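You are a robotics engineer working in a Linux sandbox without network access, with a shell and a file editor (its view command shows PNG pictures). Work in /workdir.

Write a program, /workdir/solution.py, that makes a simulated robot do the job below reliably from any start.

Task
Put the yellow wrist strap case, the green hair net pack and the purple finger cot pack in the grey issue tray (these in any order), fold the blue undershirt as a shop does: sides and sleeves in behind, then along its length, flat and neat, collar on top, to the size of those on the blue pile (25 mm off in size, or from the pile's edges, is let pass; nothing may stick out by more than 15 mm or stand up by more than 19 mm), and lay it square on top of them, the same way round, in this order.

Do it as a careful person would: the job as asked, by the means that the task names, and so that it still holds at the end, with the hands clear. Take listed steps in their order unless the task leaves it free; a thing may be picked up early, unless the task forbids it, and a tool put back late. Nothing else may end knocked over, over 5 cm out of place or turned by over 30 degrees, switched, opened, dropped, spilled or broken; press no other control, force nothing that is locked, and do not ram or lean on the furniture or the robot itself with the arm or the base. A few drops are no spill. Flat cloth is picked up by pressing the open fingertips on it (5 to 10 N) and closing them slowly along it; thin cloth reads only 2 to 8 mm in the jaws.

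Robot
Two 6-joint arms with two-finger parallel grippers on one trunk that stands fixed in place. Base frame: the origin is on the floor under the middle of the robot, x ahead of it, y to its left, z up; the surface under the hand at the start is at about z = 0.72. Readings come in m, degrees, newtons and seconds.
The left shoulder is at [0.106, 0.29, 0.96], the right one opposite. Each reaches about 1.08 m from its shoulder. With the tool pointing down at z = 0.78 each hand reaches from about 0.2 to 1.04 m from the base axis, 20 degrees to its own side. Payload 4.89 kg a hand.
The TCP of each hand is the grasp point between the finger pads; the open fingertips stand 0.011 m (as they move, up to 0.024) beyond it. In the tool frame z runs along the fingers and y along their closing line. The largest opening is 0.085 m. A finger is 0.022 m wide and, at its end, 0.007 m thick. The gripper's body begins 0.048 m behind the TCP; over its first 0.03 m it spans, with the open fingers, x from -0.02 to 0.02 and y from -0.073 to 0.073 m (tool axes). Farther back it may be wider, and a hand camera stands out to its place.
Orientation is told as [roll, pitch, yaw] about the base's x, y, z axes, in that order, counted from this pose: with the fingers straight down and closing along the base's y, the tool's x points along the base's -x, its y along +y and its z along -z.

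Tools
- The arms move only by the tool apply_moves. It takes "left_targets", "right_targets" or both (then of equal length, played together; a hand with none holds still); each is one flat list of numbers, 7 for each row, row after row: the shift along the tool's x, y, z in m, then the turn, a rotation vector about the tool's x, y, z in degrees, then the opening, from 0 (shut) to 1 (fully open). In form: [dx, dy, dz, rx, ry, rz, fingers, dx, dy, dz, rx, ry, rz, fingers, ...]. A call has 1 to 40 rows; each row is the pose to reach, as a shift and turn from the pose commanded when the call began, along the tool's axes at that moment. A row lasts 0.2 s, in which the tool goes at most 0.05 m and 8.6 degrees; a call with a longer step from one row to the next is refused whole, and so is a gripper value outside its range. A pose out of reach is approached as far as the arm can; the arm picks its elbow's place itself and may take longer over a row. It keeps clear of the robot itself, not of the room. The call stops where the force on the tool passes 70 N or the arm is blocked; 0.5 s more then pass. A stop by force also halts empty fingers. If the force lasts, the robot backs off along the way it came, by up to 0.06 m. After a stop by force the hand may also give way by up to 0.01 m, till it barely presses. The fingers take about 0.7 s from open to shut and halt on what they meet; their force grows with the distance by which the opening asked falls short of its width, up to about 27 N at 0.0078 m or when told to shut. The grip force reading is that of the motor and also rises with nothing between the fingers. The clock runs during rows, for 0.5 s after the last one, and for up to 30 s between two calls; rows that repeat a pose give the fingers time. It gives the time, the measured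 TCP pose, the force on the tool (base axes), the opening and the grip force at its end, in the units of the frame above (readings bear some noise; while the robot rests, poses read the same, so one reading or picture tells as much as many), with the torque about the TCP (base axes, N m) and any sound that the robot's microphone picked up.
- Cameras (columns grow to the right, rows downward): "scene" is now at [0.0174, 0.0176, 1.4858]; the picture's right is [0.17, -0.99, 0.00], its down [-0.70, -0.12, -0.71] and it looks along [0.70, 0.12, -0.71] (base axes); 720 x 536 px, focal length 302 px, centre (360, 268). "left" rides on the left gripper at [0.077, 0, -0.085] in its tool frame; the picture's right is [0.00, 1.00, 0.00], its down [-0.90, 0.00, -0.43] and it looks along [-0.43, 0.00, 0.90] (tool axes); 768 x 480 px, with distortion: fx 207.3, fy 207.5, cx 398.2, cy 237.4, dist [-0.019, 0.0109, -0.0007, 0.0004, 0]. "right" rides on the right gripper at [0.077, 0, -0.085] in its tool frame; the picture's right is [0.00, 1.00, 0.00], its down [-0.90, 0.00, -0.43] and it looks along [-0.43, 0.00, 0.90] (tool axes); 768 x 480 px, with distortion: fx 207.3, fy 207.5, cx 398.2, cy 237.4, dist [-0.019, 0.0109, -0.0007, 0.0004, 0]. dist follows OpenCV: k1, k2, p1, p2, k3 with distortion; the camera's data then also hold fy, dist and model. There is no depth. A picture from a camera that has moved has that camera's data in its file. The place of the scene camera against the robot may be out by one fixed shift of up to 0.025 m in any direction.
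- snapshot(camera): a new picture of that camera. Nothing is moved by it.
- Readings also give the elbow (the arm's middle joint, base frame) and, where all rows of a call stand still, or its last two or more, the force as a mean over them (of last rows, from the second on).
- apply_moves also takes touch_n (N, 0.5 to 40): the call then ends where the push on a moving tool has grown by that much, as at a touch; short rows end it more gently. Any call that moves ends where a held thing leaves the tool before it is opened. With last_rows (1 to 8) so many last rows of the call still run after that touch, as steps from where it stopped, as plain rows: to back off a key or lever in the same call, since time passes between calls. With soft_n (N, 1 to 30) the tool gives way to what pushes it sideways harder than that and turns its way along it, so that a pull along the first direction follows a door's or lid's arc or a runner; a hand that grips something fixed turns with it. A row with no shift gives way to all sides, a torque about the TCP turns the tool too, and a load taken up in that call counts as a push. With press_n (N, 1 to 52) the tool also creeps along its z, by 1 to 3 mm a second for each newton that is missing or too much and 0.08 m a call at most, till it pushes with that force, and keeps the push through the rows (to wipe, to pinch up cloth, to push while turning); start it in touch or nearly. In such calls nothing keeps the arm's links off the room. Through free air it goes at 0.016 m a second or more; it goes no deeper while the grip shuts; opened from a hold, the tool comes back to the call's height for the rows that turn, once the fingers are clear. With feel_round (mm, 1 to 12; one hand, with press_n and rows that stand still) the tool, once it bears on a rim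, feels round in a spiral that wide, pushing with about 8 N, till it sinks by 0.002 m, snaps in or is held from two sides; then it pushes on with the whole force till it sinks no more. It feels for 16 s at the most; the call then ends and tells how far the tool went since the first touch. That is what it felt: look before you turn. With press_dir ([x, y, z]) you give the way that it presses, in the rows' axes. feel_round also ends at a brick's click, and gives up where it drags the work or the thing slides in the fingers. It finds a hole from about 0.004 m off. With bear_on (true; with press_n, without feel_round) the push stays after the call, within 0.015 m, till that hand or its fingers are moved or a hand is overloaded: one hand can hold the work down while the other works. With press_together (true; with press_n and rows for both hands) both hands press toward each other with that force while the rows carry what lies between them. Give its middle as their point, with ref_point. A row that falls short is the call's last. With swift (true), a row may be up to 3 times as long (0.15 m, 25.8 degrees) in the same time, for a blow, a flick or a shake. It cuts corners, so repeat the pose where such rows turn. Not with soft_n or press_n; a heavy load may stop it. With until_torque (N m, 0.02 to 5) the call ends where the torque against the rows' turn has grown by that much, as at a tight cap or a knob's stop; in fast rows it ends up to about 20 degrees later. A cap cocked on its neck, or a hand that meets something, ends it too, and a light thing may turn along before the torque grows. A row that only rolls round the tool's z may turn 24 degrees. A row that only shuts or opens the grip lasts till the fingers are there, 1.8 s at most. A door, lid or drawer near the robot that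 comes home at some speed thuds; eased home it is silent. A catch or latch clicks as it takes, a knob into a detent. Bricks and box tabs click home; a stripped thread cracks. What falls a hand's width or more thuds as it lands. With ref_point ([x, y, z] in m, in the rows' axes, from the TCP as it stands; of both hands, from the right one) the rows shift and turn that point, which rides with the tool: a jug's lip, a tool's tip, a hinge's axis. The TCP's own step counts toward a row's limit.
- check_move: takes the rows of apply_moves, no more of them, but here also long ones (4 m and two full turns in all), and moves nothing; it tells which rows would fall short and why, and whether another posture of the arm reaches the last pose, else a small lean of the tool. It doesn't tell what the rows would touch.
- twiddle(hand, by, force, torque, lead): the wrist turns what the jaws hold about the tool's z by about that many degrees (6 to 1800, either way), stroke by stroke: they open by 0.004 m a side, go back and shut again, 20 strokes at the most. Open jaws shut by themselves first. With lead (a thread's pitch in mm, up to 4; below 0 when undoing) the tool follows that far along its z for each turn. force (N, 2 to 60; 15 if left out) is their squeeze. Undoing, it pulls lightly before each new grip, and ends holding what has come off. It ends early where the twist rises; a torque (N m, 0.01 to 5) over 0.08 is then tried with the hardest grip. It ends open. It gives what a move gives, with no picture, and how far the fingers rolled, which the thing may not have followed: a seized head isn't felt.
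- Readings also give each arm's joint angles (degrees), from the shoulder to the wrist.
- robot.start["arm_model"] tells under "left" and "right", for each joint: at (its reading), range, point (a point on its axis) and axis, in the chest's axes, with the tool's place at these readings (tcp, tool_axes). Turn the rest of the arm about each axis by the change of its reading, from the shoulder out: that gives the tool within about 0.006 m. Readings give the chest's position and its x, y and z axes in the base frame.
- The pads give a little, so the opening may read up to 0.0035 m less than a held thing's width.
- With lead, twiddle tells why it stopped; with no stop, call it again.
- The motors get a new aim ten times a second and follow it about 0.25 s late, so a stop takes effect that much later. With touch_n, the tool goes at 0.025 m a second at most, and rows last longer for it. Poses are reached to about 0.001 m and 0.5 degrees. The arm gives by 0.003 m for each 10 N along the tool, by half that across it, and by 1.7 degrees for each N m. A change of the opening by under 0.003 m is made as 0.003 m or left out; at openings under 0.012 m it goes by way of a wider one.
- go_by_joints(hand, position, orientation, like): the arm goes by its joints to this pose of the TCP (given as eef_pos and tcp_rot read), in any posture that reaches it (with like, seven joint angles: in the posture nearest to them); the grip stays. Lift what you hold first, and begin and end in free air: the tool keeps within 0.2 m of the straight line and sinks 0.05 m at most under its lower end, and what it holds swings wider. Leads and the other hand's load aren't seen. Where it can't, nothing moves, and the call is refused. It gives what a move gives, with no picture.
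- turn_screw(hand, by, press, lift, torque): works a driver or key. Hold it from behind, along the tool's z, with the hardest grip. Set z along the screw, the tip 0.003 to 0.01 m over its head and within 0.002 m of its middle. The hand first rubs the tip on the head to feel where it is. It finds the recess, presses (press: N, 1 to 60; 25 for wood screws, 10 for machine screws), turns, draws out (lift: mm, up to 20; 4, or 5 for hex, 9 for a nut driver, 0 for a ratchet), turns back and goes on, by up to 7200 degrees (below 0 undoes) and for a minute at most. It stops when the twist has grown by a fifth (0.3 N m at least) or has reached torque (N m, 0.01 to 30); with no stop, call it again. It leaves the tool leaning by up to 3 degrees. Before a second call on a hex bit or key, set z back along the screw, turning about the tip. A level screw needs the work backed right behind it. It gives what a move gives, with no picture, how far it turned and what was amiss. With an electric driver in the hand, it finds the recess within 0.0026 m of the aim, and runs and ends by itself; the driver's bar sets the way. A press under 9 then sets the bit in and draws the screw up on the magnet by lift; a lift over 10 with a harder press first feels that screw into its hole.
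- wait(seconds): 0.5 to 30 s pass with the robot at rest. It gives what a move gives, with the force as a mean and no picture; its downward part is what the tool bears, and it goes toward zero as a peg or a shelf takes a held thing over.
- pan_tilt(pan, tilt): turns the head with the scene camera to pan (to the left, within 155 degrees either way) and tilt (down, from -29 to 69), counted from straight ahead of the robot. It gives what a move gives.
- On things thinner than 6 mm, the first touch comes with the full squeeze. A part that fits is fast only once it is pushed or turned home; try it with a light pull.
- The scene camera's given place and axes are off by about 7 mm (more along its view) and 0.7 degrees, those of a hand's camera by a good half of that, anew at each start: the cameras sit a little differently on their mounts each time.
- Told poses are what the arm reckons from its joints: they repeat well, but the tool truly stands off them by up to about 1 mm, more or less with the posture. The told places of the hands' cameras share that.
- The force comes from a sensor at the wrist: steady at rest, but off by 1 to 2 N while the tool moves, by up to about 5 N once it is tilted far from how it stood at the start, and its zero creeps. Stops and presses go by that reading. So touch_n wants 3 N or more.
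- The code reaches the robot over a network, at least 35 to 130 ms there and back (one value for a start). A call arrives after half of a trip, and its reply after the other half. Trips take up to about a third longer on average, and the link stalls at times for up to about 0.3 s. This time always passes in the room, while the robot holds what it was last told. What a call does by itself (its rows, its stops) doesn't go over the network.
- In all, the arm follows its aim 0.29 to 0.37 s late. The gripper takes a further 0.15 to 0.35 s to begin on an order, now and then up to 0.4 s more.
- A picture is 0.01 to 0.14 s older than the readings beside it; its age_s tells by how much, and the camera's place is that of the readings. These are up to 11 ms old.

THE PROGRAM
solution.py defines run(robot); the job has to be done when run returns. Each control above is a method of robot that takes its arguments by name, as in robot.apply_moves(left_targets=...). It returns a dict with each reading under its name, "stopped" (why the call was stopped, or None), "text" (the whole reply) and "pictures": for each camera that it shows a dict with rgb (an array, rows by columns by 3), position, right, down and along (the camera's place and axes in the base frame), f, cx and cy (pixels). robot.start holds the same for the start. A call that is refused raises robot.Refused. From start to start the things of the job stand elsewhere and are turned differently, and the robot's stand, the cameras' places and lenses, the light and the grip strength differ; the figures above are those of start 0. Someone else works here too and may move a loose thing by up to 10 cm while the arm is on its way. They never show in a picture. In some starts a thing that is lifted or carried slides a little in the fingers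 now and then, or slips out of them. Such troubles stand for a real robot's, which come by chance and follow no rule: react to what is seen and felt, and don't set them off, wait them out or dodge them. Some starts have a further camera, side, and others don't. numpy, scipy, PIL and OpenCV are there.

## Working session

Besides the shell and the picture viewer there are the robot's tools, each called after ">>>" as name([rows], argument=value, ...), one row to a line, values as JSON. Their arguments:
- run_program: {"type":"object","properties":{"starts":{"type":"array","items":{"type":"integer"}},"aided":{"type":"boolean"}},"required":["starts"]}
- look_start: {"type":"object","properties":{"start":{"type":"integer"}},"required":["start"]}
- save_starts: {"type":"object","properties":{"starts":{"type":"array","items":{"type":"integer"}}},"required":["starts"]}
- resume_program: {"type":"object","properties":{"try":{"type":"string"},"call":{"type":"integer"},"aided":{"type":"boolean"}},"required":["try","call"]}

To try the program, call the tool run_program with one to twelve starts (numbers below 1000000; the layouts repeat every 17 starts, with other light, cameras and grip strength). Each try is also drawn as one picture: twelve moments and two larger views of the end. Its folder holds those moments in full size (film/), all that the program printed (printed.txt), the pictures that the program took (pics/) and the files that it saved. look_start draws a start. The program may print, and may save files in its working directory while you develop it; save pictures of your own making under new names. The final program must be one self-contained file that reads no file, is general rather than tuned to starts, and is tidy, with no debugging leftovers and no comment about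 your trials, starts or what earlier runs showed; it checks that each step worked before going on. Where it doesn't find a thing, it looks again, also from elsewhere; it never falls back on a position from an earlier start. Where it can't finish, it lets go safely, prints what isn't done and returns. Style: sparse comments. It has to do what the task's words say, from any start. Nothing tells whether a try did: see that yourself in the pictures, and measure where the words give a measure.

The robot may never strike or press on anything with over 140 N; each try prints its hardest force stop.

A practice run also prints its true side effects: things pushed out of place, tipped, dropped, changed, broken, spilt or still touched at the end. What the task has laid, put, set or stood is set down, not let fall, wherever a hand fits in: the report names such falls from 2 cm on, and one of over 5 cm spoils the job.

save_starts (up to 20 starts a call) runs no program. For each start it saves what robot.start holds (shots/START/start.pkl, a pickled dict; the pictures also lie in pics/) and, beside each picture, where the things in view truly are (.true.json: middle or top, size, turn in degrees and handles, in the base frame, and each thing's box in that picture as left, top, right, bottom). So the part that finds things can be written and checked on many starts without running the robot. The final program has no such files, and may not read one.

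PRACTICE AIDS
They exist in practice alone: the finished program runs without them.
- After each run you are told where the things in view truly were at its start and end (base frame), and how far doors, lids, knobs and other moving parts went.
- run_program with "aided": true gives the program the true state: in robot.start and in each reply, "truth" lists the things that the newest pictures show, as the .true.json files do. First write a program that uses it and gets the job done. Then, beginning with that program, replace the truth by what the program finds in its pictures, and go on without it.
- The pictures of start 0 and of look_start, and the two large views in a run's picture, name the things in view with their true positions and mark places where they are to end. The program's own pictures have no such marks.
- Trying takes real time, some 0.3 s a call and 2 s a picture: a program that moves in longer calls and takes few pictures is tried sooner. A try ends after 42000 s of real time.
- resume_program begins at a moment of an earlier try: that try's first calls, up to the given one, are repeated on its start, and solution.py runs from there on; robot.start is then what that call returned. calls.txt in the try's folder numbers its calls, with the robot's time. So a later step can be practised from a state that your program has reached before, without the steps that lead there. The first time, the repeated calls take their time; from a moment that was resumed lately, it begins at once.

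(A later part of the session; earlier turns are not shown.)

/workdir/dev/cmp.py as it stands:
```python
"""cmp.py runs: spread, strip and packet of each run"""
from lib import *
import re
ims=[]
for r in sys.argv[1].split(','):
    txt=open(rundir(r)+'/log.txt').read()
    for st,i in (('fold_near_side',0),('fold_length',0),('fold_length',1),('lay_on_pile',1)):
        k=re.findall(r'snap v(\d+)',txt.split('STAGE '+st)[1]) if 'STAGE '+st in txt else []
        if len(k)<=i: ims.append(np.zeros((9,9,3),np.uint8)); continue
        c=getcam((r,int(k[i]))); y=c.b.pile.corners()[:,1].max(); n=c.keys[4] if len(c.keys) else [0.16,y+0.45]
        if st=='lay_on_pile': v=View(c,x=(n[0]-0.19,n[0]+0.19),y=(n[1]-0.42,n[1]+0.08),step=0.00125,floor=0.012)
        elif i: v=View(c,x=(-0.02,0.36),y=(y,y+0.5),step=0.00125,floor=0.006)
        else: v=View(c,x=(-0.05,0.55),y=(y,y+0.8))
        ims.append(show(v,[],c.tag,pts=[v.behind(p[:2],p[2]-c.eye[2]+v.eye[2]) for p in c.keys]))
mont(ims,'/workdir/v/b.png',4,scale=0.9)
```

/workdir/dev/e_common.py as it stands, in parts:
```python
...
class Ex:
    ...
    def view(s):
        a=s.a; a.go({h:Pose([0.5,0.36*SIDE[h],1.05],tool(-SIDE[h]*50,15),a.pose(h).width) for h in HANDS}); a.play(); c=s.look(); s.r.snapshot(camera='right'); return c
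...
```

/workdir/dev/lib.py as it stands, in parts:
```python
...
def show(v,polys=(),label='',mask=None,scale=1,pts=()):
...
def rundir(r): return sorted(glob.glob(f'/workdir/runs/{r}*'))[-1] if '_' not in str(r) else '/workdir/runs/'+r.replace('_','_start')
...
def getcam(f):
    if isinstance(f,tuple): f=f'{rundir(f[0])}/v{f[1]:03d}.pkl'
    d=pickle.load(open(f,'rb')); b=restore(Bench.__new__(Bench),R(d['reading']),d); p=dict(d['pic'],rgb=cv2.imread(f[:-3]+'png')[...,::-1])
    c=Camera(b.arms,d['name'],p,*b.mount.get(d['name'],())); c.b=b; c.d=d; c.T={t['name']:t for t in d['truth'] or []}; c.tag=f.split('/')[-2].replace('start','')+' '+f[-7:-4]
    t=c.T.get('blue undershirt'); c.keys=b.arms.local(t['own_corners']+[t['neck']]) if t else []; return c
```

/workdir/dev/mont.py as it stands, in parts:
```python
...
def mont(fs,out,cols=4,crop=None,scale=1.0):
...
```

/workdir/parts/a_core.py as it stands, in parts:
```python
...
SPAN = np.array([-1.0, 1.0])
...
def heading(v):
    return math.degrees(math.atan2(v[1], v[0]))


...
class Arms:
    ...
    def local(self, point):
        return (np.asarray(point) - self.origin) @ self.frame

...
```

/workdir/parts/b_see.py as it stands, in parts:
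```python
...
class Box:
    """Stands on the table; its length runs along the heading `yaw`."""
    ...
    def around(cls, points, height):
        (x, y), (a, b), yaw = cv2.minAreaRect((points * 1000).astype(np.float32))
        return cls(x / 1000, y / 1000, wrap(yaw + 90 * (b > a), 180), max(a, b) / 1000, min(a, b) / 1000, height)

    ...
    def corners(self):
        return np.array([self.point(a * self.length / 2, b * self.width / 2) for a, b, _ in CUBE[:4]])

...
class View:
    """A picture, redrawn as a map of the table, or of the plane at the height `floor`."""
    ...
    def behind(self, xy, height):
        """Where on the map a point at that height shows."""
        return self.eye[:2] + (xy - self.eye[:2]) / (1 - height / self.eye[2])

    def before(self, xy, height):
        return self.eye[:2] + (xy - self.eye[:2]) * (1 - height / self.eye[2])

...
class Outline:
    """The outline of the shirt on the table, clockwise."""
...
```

>>> run_program(starts=[40,42,43,49,50,52,44,56], aided=true)

```text
start 40: the program ran to its end; ended at 232 s after 144 calls; force stops 0; side effects: none; picture: runs/062_start40/film.png
truly, at the start (base frame, m): yellow wrist strap case middle [0.672, 0.305, 0.733], turned -88.0 degrees; tray top [0.913, 0.414, 0.724], turned -63.0 degrees; green hair net pack middle [0.532, 0.321, 0.735], turned -115.0 degrees; purple finger cot pack middle [0.511, 0.431, 0.735], turned 132.0 degrees; blue undershirt middle [0.717, -0.009, 0.759], its own corners (two of the hem, then the upper outer ends) [[0.615, 0.075, 0.722], [0.68, 0.025, 0.722], [0.681, -0.069, 0.721], [0.684, 0.132, 0.721]], the middle of its top edge [0.827, -0.06, 0.722], 14% lying open
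truly, at the end (base frame, m): yellow wrist strap case middle [0.865, 0.398, 0.737], turned -153.0 degrees; tray top [0.915, 0.417, 0.724], turned -63.0 degrees; green hair net pack middle [0.947, 0.465, 0.739], turned -153.0 degrees; purple finger cot pack middle [0.972, 0.412, 0.739], turned -153.0 degrees; blue undershirt middle [0.651, -0.049, 0.753], its own corners (two of the hem, then the upper outer ends) [[0.652, -0.135, 0.753], [0.755, 0.031, 0.729], [0.727, 0.062, 0.726], [0.732, -0.005, 0.721]], the middle of its top edge [0.639, 0.013, 0.721], 19% lying open; folded blue undershirt middle [0.834, -0.408, 0.769], turned -87.0 degrees; folded blue undershirt middle [0.849, -0.403, 0.749], turned -86.0 degrees; folded blue undershirt middle [0.843, -0.401, 0.729], turned -89.0 degrees
wall 02:05:24
Starting the shirt over: the shirt does not lie at its full length.
Not done: the undershirt folded and laid on the pile (no sleeve lies spread out).

start 42: the program ran to its end; ended at 330 s after 182 calls; force stops 0; side effects: none; picture: runs/062_start42/film.png
truly, at the start (base frame, m): yellow wrist strap case middle [0.714, 0.339, 0.733], turned -96.0 degrees; tray top [0.895, 0.359, 0.724], turned -63.0 degrees; green hair net pack middle [0.543, 0.3, 0.735], turned -89.0 degrees; purple finger cot pack middle [0.606, 0.347, 0.735], turned -81.0 degrees; blue undershirt middle [0.774, -0.074, 0.759], its own corners (two of the hem, then the upper outer ends) [[0.648, -0.032, 0.722], [0.727, -0.055, 0.722], [0.762, -0.143, 0.721], [0.693, 0.046, 0.721]], the middle of its top edge [0.895, -0.082, 0.722], 14% lying open
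truly, at the end (base frame, m): yellow wrist strap case middle [0.862, 0.353, 0.737], turned -154.0 degrees; tray top [0.899, 0.366, 0.724], turned -64.0 degrees; green hair net pack middle [0.931, 0.408, 0.739], turned -152.0 degrees; purple finger cot pack middle [0.951, 0.353, 0.739], turned -156.0 degrees; blue undershirt middle [0.782, -0.477, 0.791], its own corners (two of the hem, then the upper outer ends) [[0.932, -0.445, 0.789], [0.896, -0.6, 0.794], [0.823, -0.43, 0.795], [0.818, -0.533, 0.793]], the middle of its top edge [0.949, -0.473, 0.781], 26% lying open; folded blue undershirt middle [0.807, -0.48, 0.769], turned -108.0 degrees; folded blue undershirt middle [0.82, -0.481, 0.749], turned -107.0 degrees; folded blue undershirt middle [0.815, -0.472, 0.729], turned -110.0 degrees
wall 02:05:08

start 43: the program ran to its end; ended at 338 s after 183 calls; force stops 0; side effects: none; picture: runs/062_start43/film.png
truly, at the start (base frame, m): yellow wrist strap case middle [0.703, 0.246, 0.733], turned -116.0 degrees; tray top [0.9, 0.335, 0.724], turned -62.0 degrees; green hair net pack middle [0.685, 0.383, 0.735], turned 86.0 degrees; purple finger cot pack middle [0.594, 0.346, 0.735], turned -98.0 degrees; blue undershirt middle [0.772, -0.112, 0.759], its own corners (two of the hem, then the upper outer ends) [[0.667, -0.03, 0.722], [0.734, -0.079, 0.722], [0.738, -0.172, 0.721], [0.734, 0.029, 0.721]], the middle of its top edge [0.883, -0.159, 0.722], 14% lying open; grey issue tray middle [0.9, 0.335, 0.737], turned -62.0 degrees
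truly, at the end (base frame, m): yellow wrist strap case middle [0.864, 0.322, 0.737], turned -153.0 degrees; tray top [0.904, 0.338, 0.724], turned -63.0 degrees; green hair net pack middle [0.936, 0.384, 0.739], turned 27.0 degrees; purple finger cot pack middle [0.964, 0.332, 0.739], turned -153.0 degrees; blue undershirt middle [0.788, -0.467, 0.792], its own corners (two of the hem, then the upper outer ends) [[0.951, -0.4, 0.791], [0.899, -0.572, 0.793], [0.794, -0.46, 0.784], [0.787, -0.471, 0.792]], the middle of its top edge [0.95, -0.487, 0.788], 26% lying open; folded blue undershirt middle [0.808, -0.468, 0.769], turned -105.0 degrees; folded blue undershirt middle [0.822, -0.472, 0.749], turned -104.0 degrees; folded blue undershirt middle [0.816, -0.462, 0.729], turned -107.0 degrees; grey issue tray middle [0.904, 0.338, 0.737], turned -63.0 degrees
wall 02:05:09

start 49: the program ran to its end; ended at 325 s after 176 calls; force stops 0; side effects: none; picture: runs/062_start49/film.png
truly, at the start (base frame, m): yellow wrist strap case middle [0.69, 0.404, 0.733], turned -72.0 degrees; tray top [0.873, 0.376, 0.724], turned -58.0 degrees; green hair net pack middle [0.598, 0.462, 0.735], turned -67.0 degrees; purple finger cot pack middle [0.52, 0.413, 0.735], turned -98.0 degrees; blue undershirt middle [0.755, -0.012, 0.759], its own corners (two of the hem, then the upper outer ends) [[0.623, -0.008, 0.722], [0.705, -0.008, 0.722], [0.764, -0.081, 0.721], [0.642, 0.079, 0.721]], the middle of its top edge [0.873, 0.017, 0.722], 14% lying open; folded blue undershirt middle [0.743, -0.378, 0.769], turned -76.0 degrees
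truly, at the end (base frame, m): yellow wrist strap case middle [0.823, 0.355, 0.737], turned -149.0 degrees; tray top [0.872, 0.377, 0.724], turned -59.0 degrees; green hair net pack middle [0.894, 0.423, 0.739], turned -148.0 degrees; purple finger cot pack middle [0.93, 0.378, 0.739], turned -149.0 degrees; blue undershirt middle [0.717, -0.393, 0.791], its own corners (two of the hem, then the upper outer ends) [[0.867, -0.297, 0.797], [0.904, -0.417, 0.797], [0.718, -0.359, 0.784], [0.761, -0.436, 0.8]], the middle of its top edge [0.855, -0.322, 0.787], 27% lying open; folded blue undershirt middle [0.743, -0.378, 0.769], turned -76.0 degrees; folded blue undershirt middle [0.757, -0.377, 0.749], turned -75.0 degrees; folded blue undershirt middle [0.75, -0.371, 0.729], turned -78.0 degrees
wall 02:05:10

start 50: the program ran to its end; ended at 332 s after 179 calls; force stops 0; side effects: none; picture: runs/062_start50/film.png
truly, at the start (base frame, m): yellow wrist strap case middle [0.709, 0.5, 0.733], turned -106.0 degrees; tray top [0.838, 0.361, 0.724], turned -88.0 degrees; green hair net pack middle [0.561, 0.348, 0.735], turned -64.0 degrees; purple finger cot pack middle [0.597, 0.506, 0.735], turned -28.0 degrees; blue undershirt middle [0.753, 0.071, 0.759], its own corners (two of the hem, then the upper outer ends) [[0.625, 0.107, 0.722], [0.705, 0.087, 0.722], [0.744, 0.002, 0.721], [0.666, 0.187, 0.721]], the middle of its top edge [0.874, 0.069, 0.722], 14% lying open
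truly, at the end (base frame, m): yellow wrist strap case middle [0.795, 0.37, 0.737], turned -177.0 degrees; tray top [0.84, 0.367, 0.724], turned -88.0 degrees; green hair net pack middle [0.886, 0.395, 0.739], turned 3.0 degrees; purple finger cot pack middle [0.89, 0.337, 0.739], turned 2.0 degrees; blue undershirt middle [0.776, -0.335, 0.79], its own corners (two of the hem, then the upper outer ends) [[0.922, -0.304, 0.799], [0.901, -0.46, 0.795], [0.773, -0.333, 0.784], [0.786, -0.376, 0.791]], the middle of its top edge [0.933, -0.355, 0.786], 28% lying open; folded blue undershirt middle [0.81, -0.352, 0.769], turned -105.0 degrees; folded blue undershirt middle [0.824, -0.357, 0.749], turned -104.0 degrees; folded blue undershirt middle [0.819, -0.348, 0.729], turned -106.0 degrees; grey issue tray middle [0.84, 0.367, 0.737], turned -88.0 degrees
wall 02:05:22

start 52: the program ran to its end; ended at 250 s after 151 calls; force stops 0; side effects: none; picture: runs/062_start52/film.png
truly, at the start (base frame, m): yellow wrist strap case middle [0.779, 0.34, 0.733], turned -68.0 degrees; tray top [0.953, 0.36, 0.724], turned -101.0 degrees; green hair net pack middle [0.679, 0.245, 0.735], turned -82.0 degrees; purple finger cot pack middle [0.588, 0.374, 0.735], turned 77.0 degrees; blue undershirt middle [0.792, -0.047, 0.759], its own corners (two of the hem, then the upper outer ends) [[0.682, 0.027, 0.722], [0.752, -0.017, 0.722], [0.762, -0.11, 0.721], [0.746, 0.091, 0.721]], the middle of its top edge [0.907, -0.086, 0.722], 14% lying open
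truly, at the end (base frame, m): yellow wrist strap case middle [0.908, 0.375, 0.737], turned -11.0 degrees; tray top [0.951, 0.363, 0.724], turned -101.0 degrees; green hair net pack middle [1.002, 0.378, 0.739], turned -11.0 degrees; purple finger cot pack middle [0.992, 0.317, 0.739], turned -13.0 degrees; blue undershirt middle [0.684, -0.121, 0.738], its own corners (two of the hem, then the upper outer ends) [[0.736, -0.282, 0.733], [0.757, -0.124, 0.75], [0.734, 0.103, 0.721], [0.712, -0.128, 0.721]], the middle of its top edge [0.637, 0.139, 0.727], 27% lying open; folded blue undershirt middle [0.864, -0.526, 0.769], turned -91.0 degrees; folded blue undershirt middle [0.88, -0.526, 0.749], turned -89.0 degrees; folded blue undershirt middle [0.876, -0.523, 0.729], turned -92.0 degrees
wall 02:05:10
Starting the shirt over: the hands do not hold the shirt by its ends.
Not done: the undershirt folded and laid on the pile (no sleeve lies spread out).

start 44: the program ran to its end; ended at 301 s after 172 calls; force stops 0; side effects: none; picture: runs/062_start44/film.png
truly, at the start (base frame, m): yellow wrist strap case middle [0.671, 0.344, 0.733], turned -71.0 degrees; tray top [0.902, 0.41, 0.724], turned -55.0 degrees; green hair net pack middle [0.585, 0.375, 0.735], turned -88.0 degrees; purple finger cot pack middle [0.505, 0.423, 0.735], turned -119.0 degrees; blue undershirt middle [0.734, 0.025, 0.759], its own corners (two of the hem, then the upper outer ends) [[0.602, 0.029, 0.722], [0.684, 0.029, 0.722], [0.743, -0.043, 0.721], [0.621, 0.116, 0.721]], the middle of its top edge [0.852, 0.054, 0.722], 14% lying open
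truly, at the end (base frame, m): yellow wrist strap case middle [0.852, 0.385, 0.737], turned -142.0 degrees; tray top [0.901, 0.411, 0.724], turned -56.0 degrees; green hair net pack middle [0.919, 0.46, 0.739], turned -144.0 degrees; purple finger cot pack middle [0.96, 0.411, 0.739], turned -148.0 degrees; blue undershirt middle [0.729, -0.569, 0.791], its own corners (two of the hem, then the upper outer ends) [[0.846, -0.438, 0.79], [0.868, -0.637, 0.791], [0.758, -0.524, 0.795], [0.771, -0.622, 0.799]], the middle of its top edge [0.888, -0.522, 0.786], 27% lying open; folded blue undershirt middle [0.755, -0.563, 0.769], turned -84.0 degrees; folded blue undershirt middle [0.769, -0.555, 0.749], turned -82.0 degrees; folded blue undershirt middle [0.763, -0.552, 0.729], turned -85.0 degrees
wall 02:05:09

start 56: the program ran to its end; ended at 321 s after 180 calls; force stops 0; side effects: none; picture: runs/062_start56/film.png
truly, at the start (base frame, m): yellow wrist strap case middle [0.743, 0.415, 0.733], turned -63.0 degrees; tray top [0.896, 0.268, 0.724], turned -85.0 degrees; green hair net pack middle [0.649, 0.282, 0.735], turned -124.0 degrees; purple finger cot pack middle [0.504, 0.321, 0.735], turned -98.0 degrees; blue undershirt middle [0.655, 0.014, 0.759], its own corners (two of the hem, then the upper outer ends) [[0.535, 0.071, 0.722], [0.611, 0.038, 0.722], [0.635, -0.052, 0.721], [0.588, 0.143, 0.721]], the middle of its top edge [0.774, -0.007, 0.722], 14% lying open; folded blue undershirt middle [0.754, -0.398, 0.769], turned -96.0 degrees
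truly, at the end (base frame, m): yellow wrist strap case middle [0.853, 0.279, 0.737], turned 5.0 degrees; tray top [0.897, 0.277, 0.724], turned -85.0 degrees; green hair net pack middle [0.944, 0.308, 0.739], turned -175.0 degrees; purple finger cot pack middle [0.949, 0.25, 0.739], turned -175.0 degrees; blue undershirt middle [0.716, -0.382, 0.79], its own corners (two of the hem, then the upper outer ends) [[0.874, -0.37, 0.786], [0.875, -0.472, 0.787], [0.748, -0.368, 0.784], [0.731, -0.439, 0.8]], the middle of its top edge [0.877, -0.388, 0.786], 27% lying open; folded blue undershirt middle [0.757, -0.387, 0.769], turned -97.0 degrees; folded blue undershirt middle [0.771, -0.394, 0.749], turned -95.0 degrees; folded blue undershirt middle [0.765, -0.39, 0.729], turned -98.0 degrees
wall 02:05:09
```

```bash
cd /workdir/dev; for s in 40 42 43 49 50 52 44 56; do echo == $s; grep -E 'TROUBLE|FAIL' ../runs/062_start$s/log.txt | cut -c1-200; tail -1 ../runs/062_start$s/log.txt | cut -c1-30; done; python fin.py 062_42,062_43,062_49,062_50,062_44,062_56 last
```

```text
== 40
TROUBLE Trouble the shirt does not lie at its full length fold_and_lay:1654 g:1788 attempt:1044 fold_far_side:1399
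TROUBLE Trouble no sleeve lies spread out g:1788 attempt:1044 take_neck:1374 sleeve:638
#97 [2393s t=232.2] 2 |l [0.09
== 42
TROUBLE Trouble the folded shirt does not lie flat fold_and_lay:1657 _nosmooth:1799 g:1788 smooth:1613
#124 [3341s t=329.8] 2 |l [0.1
== 43
#125 [3477s t=338.5] 2 |l [0.0
== 49
#119 [3135s t=324.6] 2 |l [0.0
== 50
TROUBLE Trouble the folded shirt does not match the pile's edges fold_and_lay:1657 _nosmooth:1799 g:1788 smooth:1611
#123 [3547s t=331.7] 2 |l [0.0
== 52
TROUBLE Trouble the hands do not hold the shirt by its ends g:1788 attempt:1044 fold_far_side:1405 stretch:1240
TROUBLE Trouble no sleeve lies spread out g:1788 attempt:1044 take_neck:1374 sleeve:638
#104 [2642s t=249.7] 2 |l [0.0
== 44
#118 [2936s t=301.2] 2 |l [0.0
== 56
TROUBLE Trouble the folded shirt does not match the pile's edges fold_and_lay:1657 _nosmooth:1799 g:1788 smooth:1611
#123 [3320s t=320.7] 2 |l [0.1
062_42 49 out near,right / far,left [[8.0, -6.0], [-27.0, 14.0]] 1.1s
062_42 55 out near,right / far,left [[8.0, -2.0], [-17.0, 19.0]] 1.0s
062_43 49 out near,right / far,left [[-6.0, 2.0], [-10.0, 0.0]] 0.9s
062_43 55 out near,right / far,left [[-4.0, 2.0], [-15.0, 0.0]] 1.0s
062_49 49 out near,right / far,left [[-3.0, 6.0], [-14.0, -7.0]] 0.9s
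062_49 55 out near,right / far,left [[3.0, 6.0], [-14.0, -3.0]] 1.0s
062_50 47 out near,right / far,left [[-7.0, 1.0], [-32.0, 15.0]] 1.0s
062_50 53 out near,right / far,left [[8.0, 1.0], [-33.0, 16.0]] 1.0s
062_44 48 out near,right / far,left [[0.0, 2.0], [-15.0, 2.0]] 1.0s
062_44 51 out near,right / far,left [[0.0, 3.0], [-17.0, 2.0]] 1.0s
062_56 52 out near,right / far,left [[12.0, -0.0], [-28.0, 4.0]] 1.0s
062_56 55 out near,right / far,left [[12.0, 2.0], [-26.0, 6.0]] 1.0s
```

View /workdir/v/a.png

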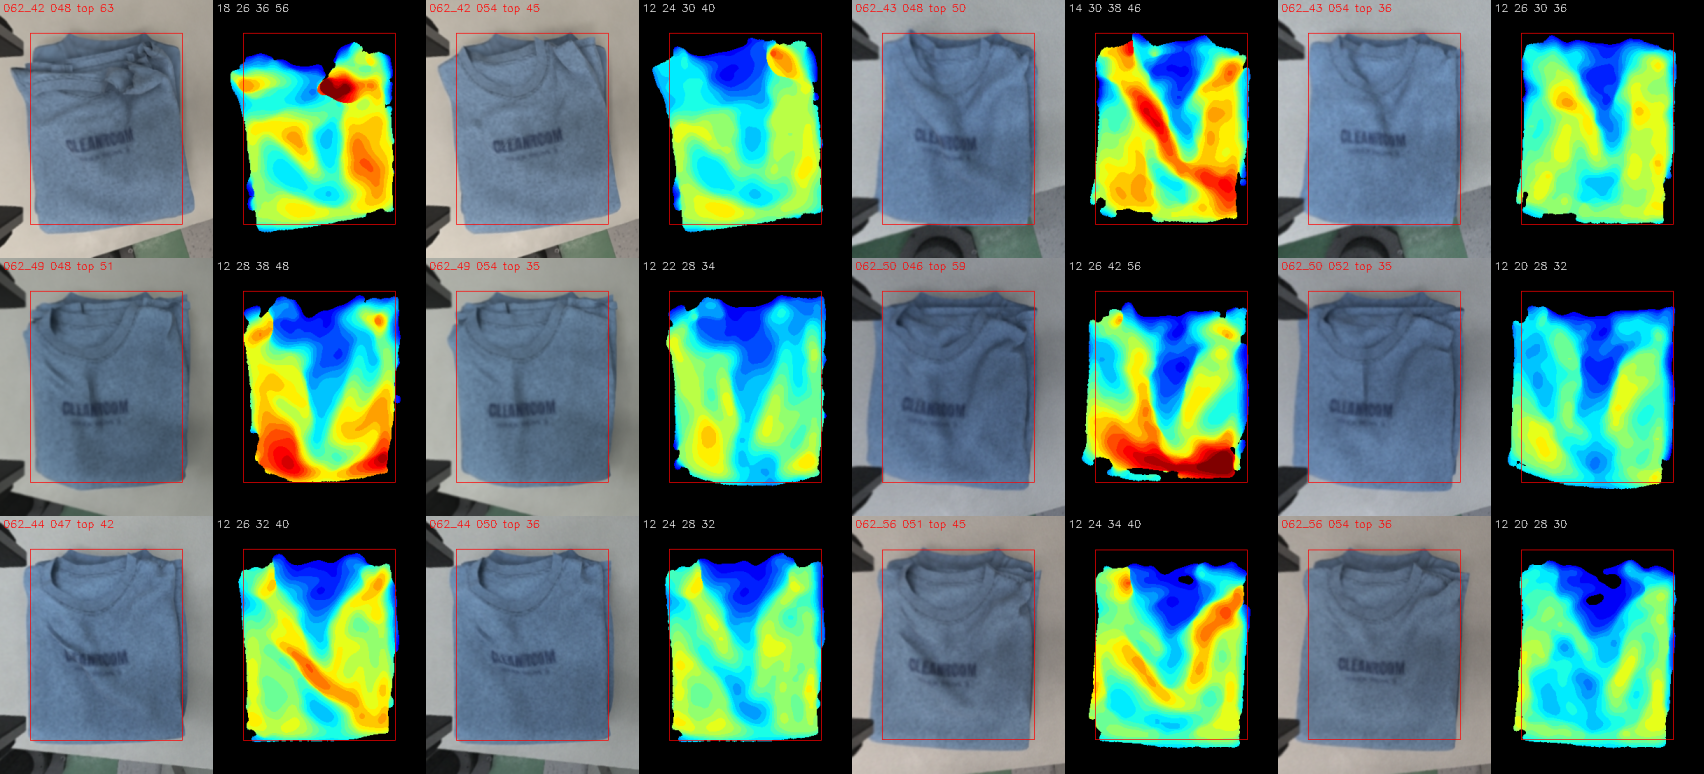

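```bash
cd /workdir/dev; cat > /tmp/t.py <<'E'
import sys; sys.path.insert(0,'/workdir/dev')
from lib import *
import re
ims=[]
for r in ('062_43','062_49','062_44'):
    txt=open(rundir(r)+'/log.txt').read(); k=re.findall(r'snap v(\d+)',txt.split('STAGE lay_on_pile')[1])
    c=getcam((r,int(k[0]))); p=c.b.pile; a=c.b.arms
    T=[t for t in c.d['truth'] if t['name'].startswith('folded')]; print(T)
    v=View(c,x=p.xy[0]+SPAN*0.24,y=p.xy[1]+SPAN*0.22,step=0.0008,floor=0.055)
    polys=[p.corners()]
    for t in T[:1]:
        ang=t['yaw']-heading(a.frame[:,0]); polys.append(Box(*a.local(t['centre'])[:2],ang,t['size'][0],t['size'][1],0).corners())
    ims.append(show(v,polys,c.tag))
mont(ims,'/workdir/v/a.png',3,scale=1)
E
python /tmp/t.py; python cmp.py 062_42,062_43,062_49,062_50,062_44,062_56
```

```text
[{'name': 'folded blue undershirt', 'centre': [0.823, -0.472, 0.769], 'size': [0.286, 0.372, 0.02], 'yaw': -106.0, 'tilt': 0, 'foot_top_z': [0.759, 0.779]}, {'name': 'folded blue undershirt', 'centre': [0.837, -0.475, 0.749], 'size': [0.286, 0.372, 0.02], 'yaw': -105.0, 'tilt': 0, 'foot_top_z': [0.736, 0.761]}, {'name': 'folded blue undershirt', 'centre': [0.832, -0.465, 0.729], 'size': [0.286, 0.372, 0.02], 'yaw': -108.0, 'tilt': 0, 'foot_top_z': [0.716, 0.742]}]
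[{'name': 'folded blue undershirt', 'centre': [0.743, -0.378, 0.769], 'size': [0.286, 0.372, 0.02], 'yaw': -76.0, 'tilt': 0, 'foot_top_z': [0.759, 0.779]}, {'name': 'folded blue undershirt', 'centre': [0.757, -0.377, 0.749], 'size': [0.286, 0.372, 0.02], 'yaw': -75.0, 'tilt': 0, 'foot_top_z': [0.736, 0.761]}, {'name': 'folded blue undershirt', 'centre': [0.75, -0.371, 0.729], 'size': [0.286, 0.372, 0.02], 'yaw': -78.0, 'tilt': 0, 'foot_top_z': [0.716, 0.742]}]
[{'name': 'folded blue undershirt', 'centre': [0.756, -0.56, 0.769], 'size': [0.286, 0.372, 0.02], 'yaw': -83.0, 'tilt': 0, 'foot_top_z': [0.759, 0.779]}, {'name': 'folded blue undershirt', 'centre': [0.771, -0.553, 0.749], 'size': [0.286, 0.372, 0.02], 'yaw': -82.0, 'tilt': 0, 'foot_top_z': [0.736, 0.761]}, {'name': 'folded blue undershirt', 'centre': [0.764, -0.547, 0.729], 'size': [0.286, 0.372, 0.02], 'yaw': -84.0, 'tilt': 0, 'foot_top_z': [0.716, 0.742]}]
```

View /workdir/v/a.png

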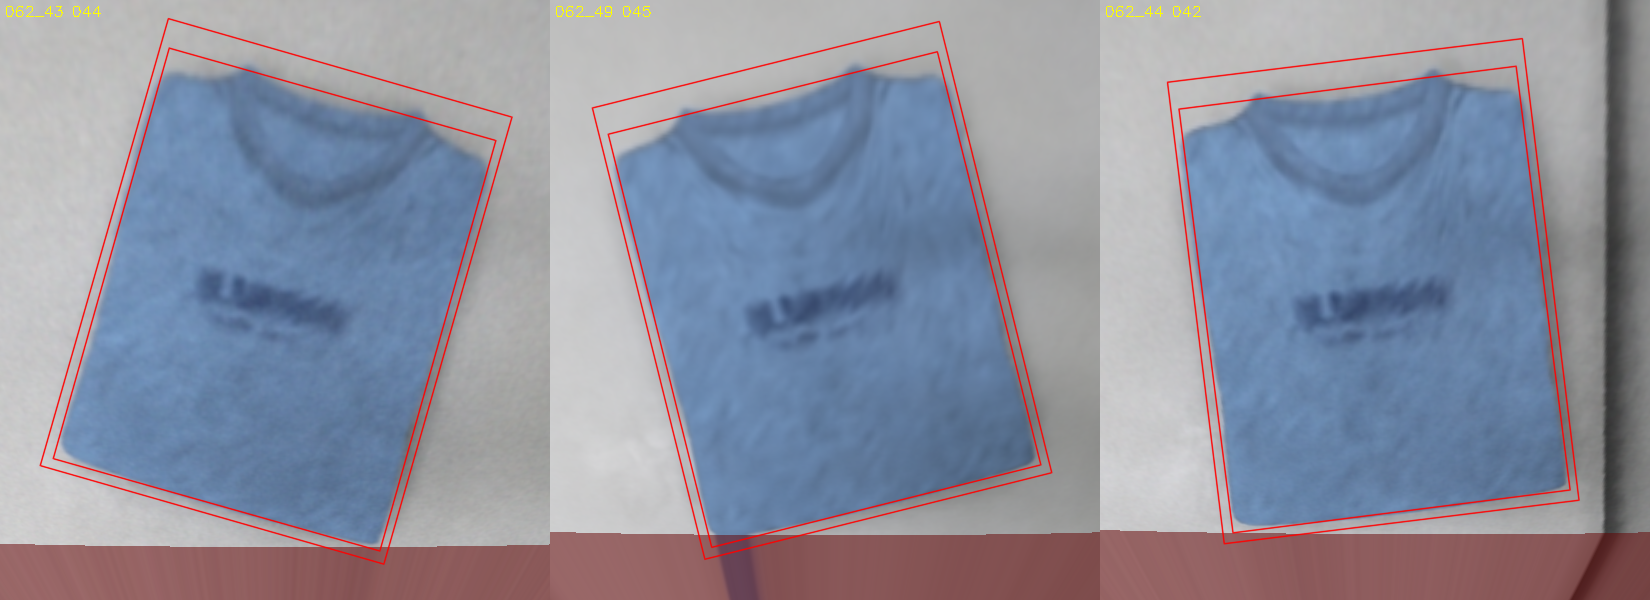

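View /workdir/v/b.png

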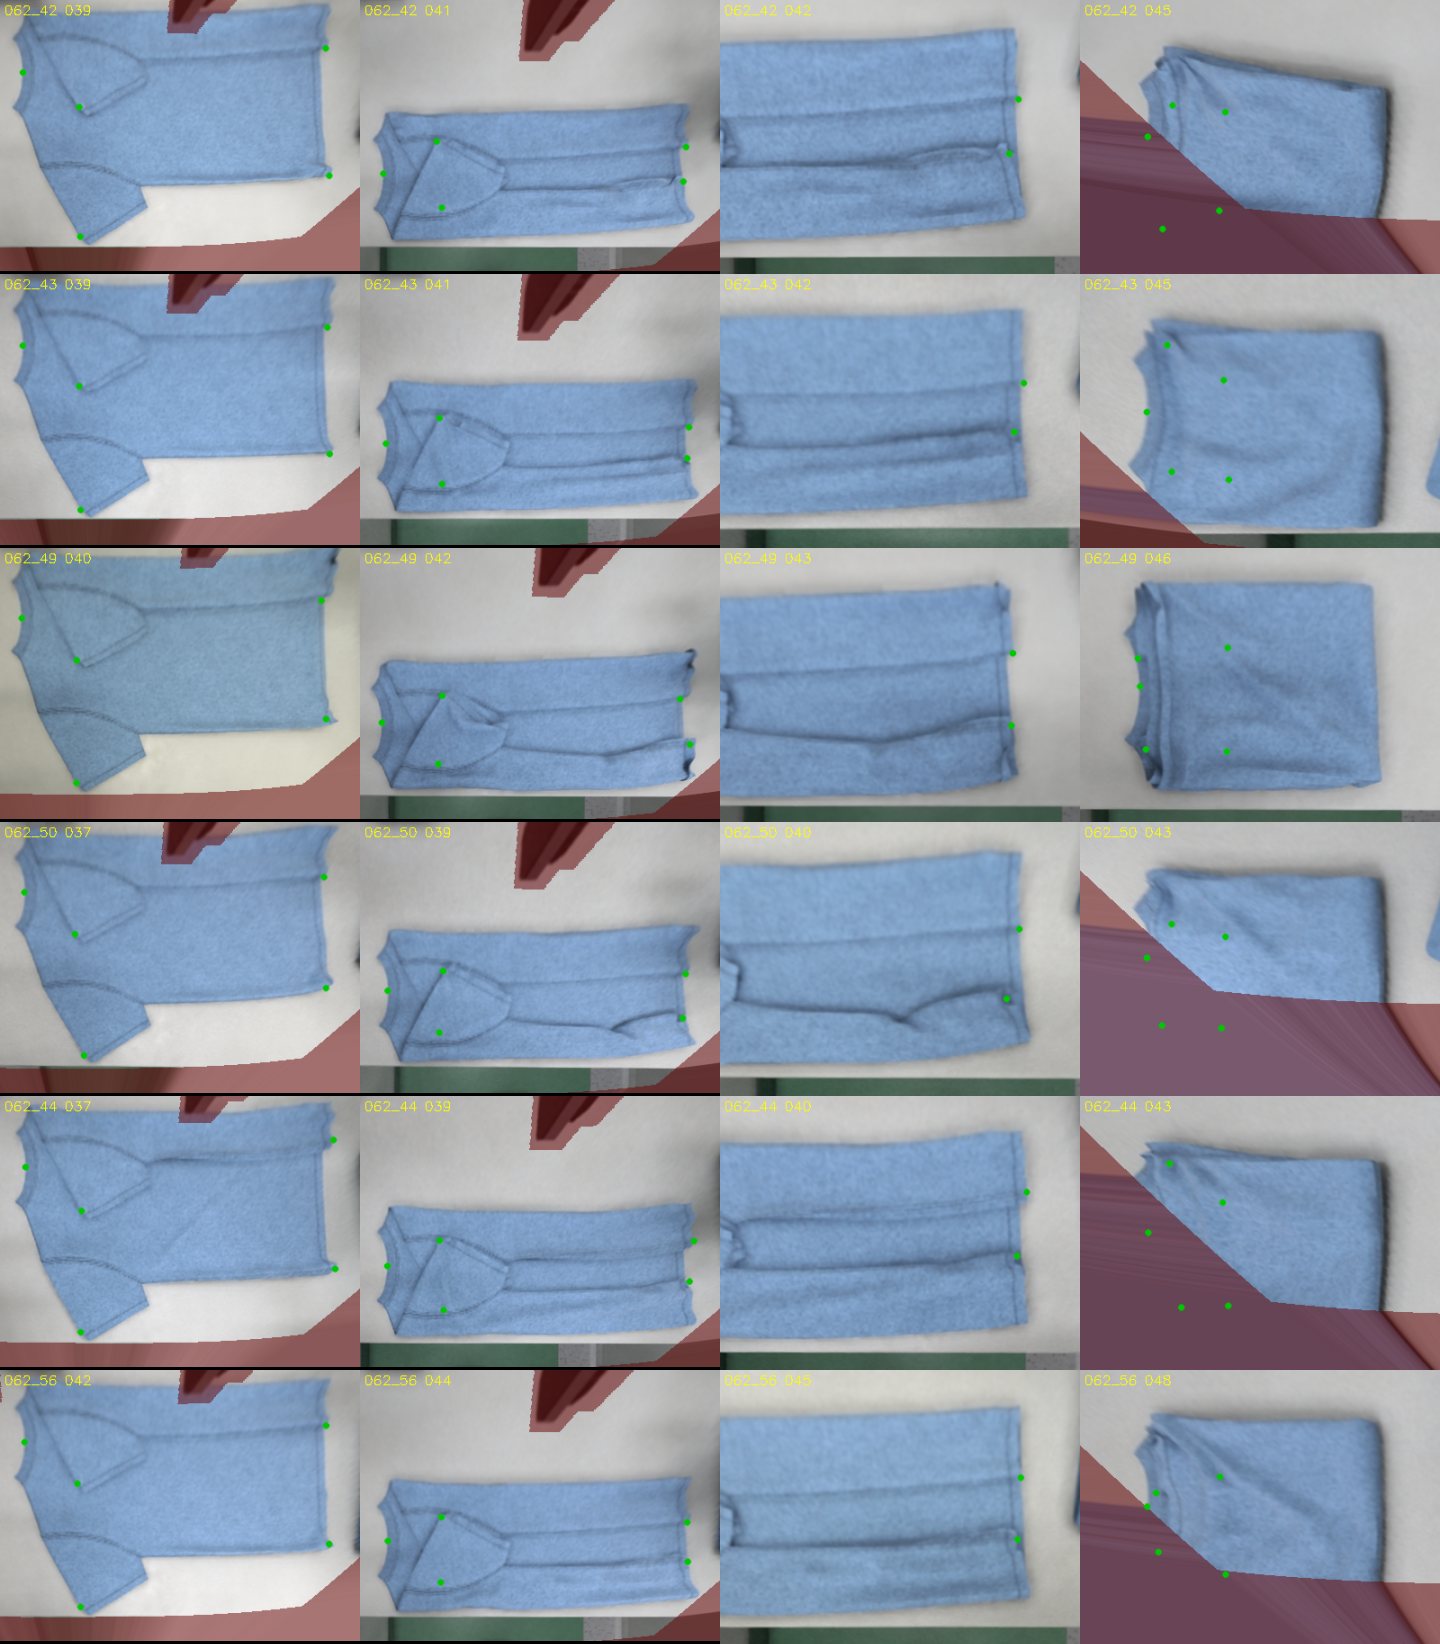

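```bash
cd /workdir/dev; cat > pk.py <<'E'
"""pk.py runs: the packet before its pick-up"""
from lib import *
import re
ims=[]
for r in sys.argv[1].split(','):
    txt=open(rundir(r)+'/log.txt').read()
    if 'STAGE lay_on_pile' not in txt: continue
    t=txt.split('STAGE lay_on_pile')[-1]; sh=np.array(eval(t.split('\n')[0].split(' ',3)[3])); k=re.findall(r'snap v(\d+) left',t)
    c=getcam((r,int(k[0]))); n=sh.mean(0); o=Outline(View(c),c.b.pile); p=Box.around(o.view.before(o.points,0.012),0.03)
    v=View(c,x=(n[0]-0.18,n[0]+0.18),y=(n[1]-0.38,n[1]+0.08),step=0.001,floor=0.012)
    w=re.findall(r'w(0\.0\d+) \|r.*w(0\.0[01]\d*) ',t.split('STAGE')[0])
    ims.append(show(v,[sh],c.tag+'\n%.3f x %.3f  w %s'%(p.length,p.width,w[:1]),pts=[v.behind(p[:2],p[2]-c.eye[2]+v.eye[2]) for p in c.keys]))
mont(ims,'/workdir/v/b.png',4 if len(ims)>6 else 3,scale=1)
E
python pk.py 062_42,062_43,062_49,062_50,062_44,062_56; for s in 42 49; do sed -n '/STAGE fold_length/,/STAGE smooth/p' ../runs/062_start$s/log.txt | cut -c1-200 | tail -n +6; done
```

```text
#83 [2061s t=214.5] 17 |l [0.08,-0.198,0.026] F[-0.3,0.5,5.7] w0.0037 |r [0.298,-0.199,0.096] F[-0.6,0.1,0.2] w0.05 
#84 [2171s t=219.5] 17 |l [0.079,-0.184,0.034] F[0.9,0.2,0.4] w0.0031 |r [0.298,-0.187,0.028] F[-1.0,1.9,4.1] w0.0037 
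#85 [2290s t=225.0] 23 |l [0.051,-0.169,0.312] F[0.4,0.0,-0.2] w0.0031 |r [0.271,-0.166,0.313] F[-0.9,-1.1,-0.3] w0.0027 
  snap v043 left [[0.197, -0.169, 0.299], [0.089, -0.137, 0.281], [0.228, 0.084, 0.018], [0.088, 0.078, 0.012], [0.17, 0.206, 0.002]] top 1.033 P0.362,-0.480,-108 P0.375,-0.481,-107 P0.371,-0.471,-109
#86 [2365s t=228.0] 11 |l [0.05,0.183,0.046] F[0.7,-0.6,-0.6] w0.0031 |r [0.271,0.165,0.054] F[-0.6,-0.3,0.9] w0.0027 
#87 [2423s t=231.1] 9 |l [0.044,0.262,0.13] F[0.4,0.1,-1.3] w0.0354 |r [0.264,0.209,0.128] F[-0.3,0.3,-0.2] w0.0347 
STAGE lay_on_pile t 231.1 [[0.0238, 0.1964], [0.2983, 0.1939]]
#88 [2425s t=233.4] 8 |l [0.1,0.373,0.331] F[0.1,0.5,-0.5] w0.0853 |r [0.345,-0.479,0.369] F[-0.3,1.1,-0.5] w0.0853 
  snap v044 right [[0.222, 0.221, 0.006], [0.049, 0.228, 0.011], [0.212, 0.142, 0.01], [0.074, 0.153, 0.008], [0.178, 0.262, 0.002]] top 0.766 P0.362,-0.480,-108 P0.375,-0.481,-107 P0.371,-0.471,-109
#89 [2429s t=236.1] 6 |l [0.1,0.374,0.331] F[0.4,0.1,-0.2] w0.0853 |r [0.354,-0.478,0.075] F[0.2,0.3,1.0] w0.0704 
#90 [2431s t=237.0] 1 |r [0.354,-0.478,0.073] F[-0.5,0.3,2.8] w0.0704 
#91 [2434s t=237.9] 1 |r [0.354,-0.478,0.072] F[-1.3,0.6,4.7] w0.0704 
#92 [2436s t=238.8] 1 |r [0.354,-0.478,0.072] F[-1.8,0.1,5.8] w0.0707 
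#93 [2444s t=241.3] 9 press_n=8.0 |r [0.261,-0.374,0.071] F[2.5,-4.0,8.1] w0.0721 
#94 [2448s t=243.0] 5 |l [0.1,0.373,0.331] F[0.5,0.0,-0.5] w0.0853 |r [0.247,-0.37,0.367] F[-0.2,0.8,0.4] w0.0853 
  snap v045 right [[0.222, 0.221, 0.006], [0.049, 0.228, 0.011], [0.212, 0.142, 0.01], [0.074, 0.153, 0.008], [0.178, 0.262, 0.002]] top 0.766 P0.269,-0.376,-108 P0.282,-0.378,-107 P0.277,-0.368,-109
#95 [2450s t=244.7] 4 |l [0.146,0.056,0.329] F[-0.4,1.0,-0.6] w0.0853 |r [0.098,-0.526,0.327] F[-0.6,1.0,-0.2] w0.0853 
  snap v046 left [[0.222, 0.221, 0.006], [0.049, 0.228, 0.011], [0.212, 0.142, 0.01], [0.074, 0.153, 0.008], [0.178, 0.262, 0.002]] top 0.766 P0.269,-0.376,-108 P0.282,-0.378,-107 P0.277,-0.368,-109
#96 [2506s t=250.3] 19 |l [0.276,0.178,0.028] F[1.0,-1.2,6.1] w0.018 |r [0.04,0.205,0.089] F[-0.8,0.6,0.0] w0.0819 
#97 [2540s t=252.0] 2 |l [0.276,0.177,0.028] F[1.4,-0.7,5.7] w0.0109 |r [0.04,0.205,0.088] F[-0.3,1.1,-0.1] w0.0819 
#98 [2638s t=256.4] 17 |l [0.276,0.163,0.038] F[0.2,-0.8,5.0] w0.0105 |r [0.036,0.18,0.029] F[-2.9,1.0,9.3] w0.019 
#99 [2677s t=258.2] 2 |l [0.276,0.163,0.038] F[0.3,-0.7,5.0] w0.0105 |r [0.036,0.181,0.029] F[-2.3,0.5,8.6] w0.0112 
#100 [2853s t=264.2] 25 |l [0.068,-0.157,0.363] F[0.7,-7.9,-0.9] w0.0095 |r [0.01,-0.375,0.36] F[-0.6,8.7,-0.8] w0.0119 
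#101 [2940s t=267.3] 12 |l [0.328,-0.242,0.113] F[-1.1,-5.0,-0.5] w0.0088 |r [0.285,-0.461,0.111] F[-2.3,5.8,1.8] w0.0109 
#102 [2990s t=269.4] 7 |l [0.324,-0.221,0.199] F[0.4,0.1,-0.6] w0.0347 |r [0.301,-0.495,0.106] F[-1.8,2.7,1.2] w0.0099 
#103 [3056s t=272.3] 9 |l [0.324,-0.221,0.199] F[0.1,-0.3,-1.0] w0.0347 |r [0.34,-0.535,0.191] F[0.3,1.6,-0.8] w0.0354 
STAGE smooth t 272.3 None
#88 [1940s t=224.8] 17 |l [0.063,-0.101,0.028] F[-0.1,0.6,4.4] w0.0048 |r [0.285,-0.1,0.096] F[-0.4,-0.1,-0.1] w0.0508 
#89 [2065s t=229.5] 17 |l [0.062,-0.086,0.036] F[0.4,0.5,3.6] w0.0043 |r [0.285,-0.088,0.027] F[-0.2,-1.5,3.5] w0.0053 
#90 [2193s t=235.0] 24 |l [0.042,-0.109,0.31] F[-0.2,-0.1,0.5] w0.004 |r [0.266,-0.108,0.311] F[-0.9,-0.4,0.0] w0.0048 
  snap v044 left [[0.201, -0.127, 0.301], [0.077, -0.1, 0.322], [0.225, 0.116, 0.019], [0.082, 0.131, 0.005], [0.179, 0.254, 0.002]] top 1.042 P0.283,-0.378,-76 P0.297,-0.377,-75 P0.290,-0.371,-78
#91 [2289s t=238.7] 10 |l [0.058,0.235,0.046] F[0.8,-0.6,0.6] w0.004 |r [0.278,0.21,0.053] F[-0.1,-1.0,0.8] w0.0048 
#92 [2361s t=242.4] 9 |l [0.055,0.316,0.129] F[0.0,-0.7,-0.1] w0.0348 |r [0.264,0.248,0.128] F[-0.2,-1.4,0.0] w0.0348 
STAGE lay_on_pile t 242.4 [[0.0334, 0.2523], [0.3106, 0.2416]]
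#93 [2362s t=244.6] 7 |l [0.1,0.427,0.33] F[0.0,-0.3,0.3] w0.0848 |r [0.265,-0.381,0.37] F[-0.4,-0.2,-0.2] w0.0852 
  snap v045 right [[0.214, 0.265, 0.007], [0.086, 0.254, 0.006], [0.226, 0.138, 0.014], [0.083, 0.14, 0.005], [0.176, 0.264, 0.002]] top 0.766 P0.283,-0.378,-76 P0.297,-0.377,-75 P0.290,-0.371,-78
#94 [2364s t=246.3] 4 |l [0.156,0.106,0.33] F[-0.1,0.3,0.6] w0.0848 |r [0.098,-0.473,0.331] F[-0.1,-0.5,0.8] w0.0852 
  snap v046 left [[0.214, 0.265, 0.007], [0.086, 0.254, 0.006], [0.226, 0.138, 0.014], [0.083, 0.14, 0.005], [0.176, 0.264, 0.002]] top 0.766 P0.283,-0.378,-76 P0.297,-0.377,-75 P0.290,-0.371,-78
#95 [2428s t=251.7] 19 |l [0.287,0.222,0.029] F[-0.2,-1.0,5.8] w0.0067 |r [0.047,0.246,0.1] F[-1.4,0.4,-0.2] w0.0528 
#96 [2528s t=256.4] 17 |l [0.286,0.208,0.037] F[0.1,-0.2,3.1] w0.0067 |r [0.045,0.232,0.028] F[-1.7,1.0,1.7] w0.006 
#97 [2655s t=263.1] 30 |l [0.005,-0.317,0.412] F[2.3,-3.5,-0.7] w0.0067 |r [0.074,-0.54,0.411] F[-2.8,3.5,-0.2] w0.0053 
#98 [2731s t=266.3] 13 |l [0.322,-0.239,0.113] F[0.7,-3.4,0.4] w0.0067 |r [0.398,-0.458,0.113] F[-2.8,3.1,0.9] w0.0053 
#99 [2785s t=268.2] 6 |l [0.323,-0.215,0.201] F[0.2,-0.2,0.2] w0.0348 |r [0.426,-0.474,0.111] F[-1.5,-0.5,0.7] w0.0053 
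#100 [2841s t=271.0] 8 |l [0.323,-0.215,0.2] F[0.2,-0.3,0.3] w0.0348 |r [0.472,-0.475,0.193] F[-0.5,-0.2,0.3] w0.0348 
STAGE smooth t 271.0 None
```

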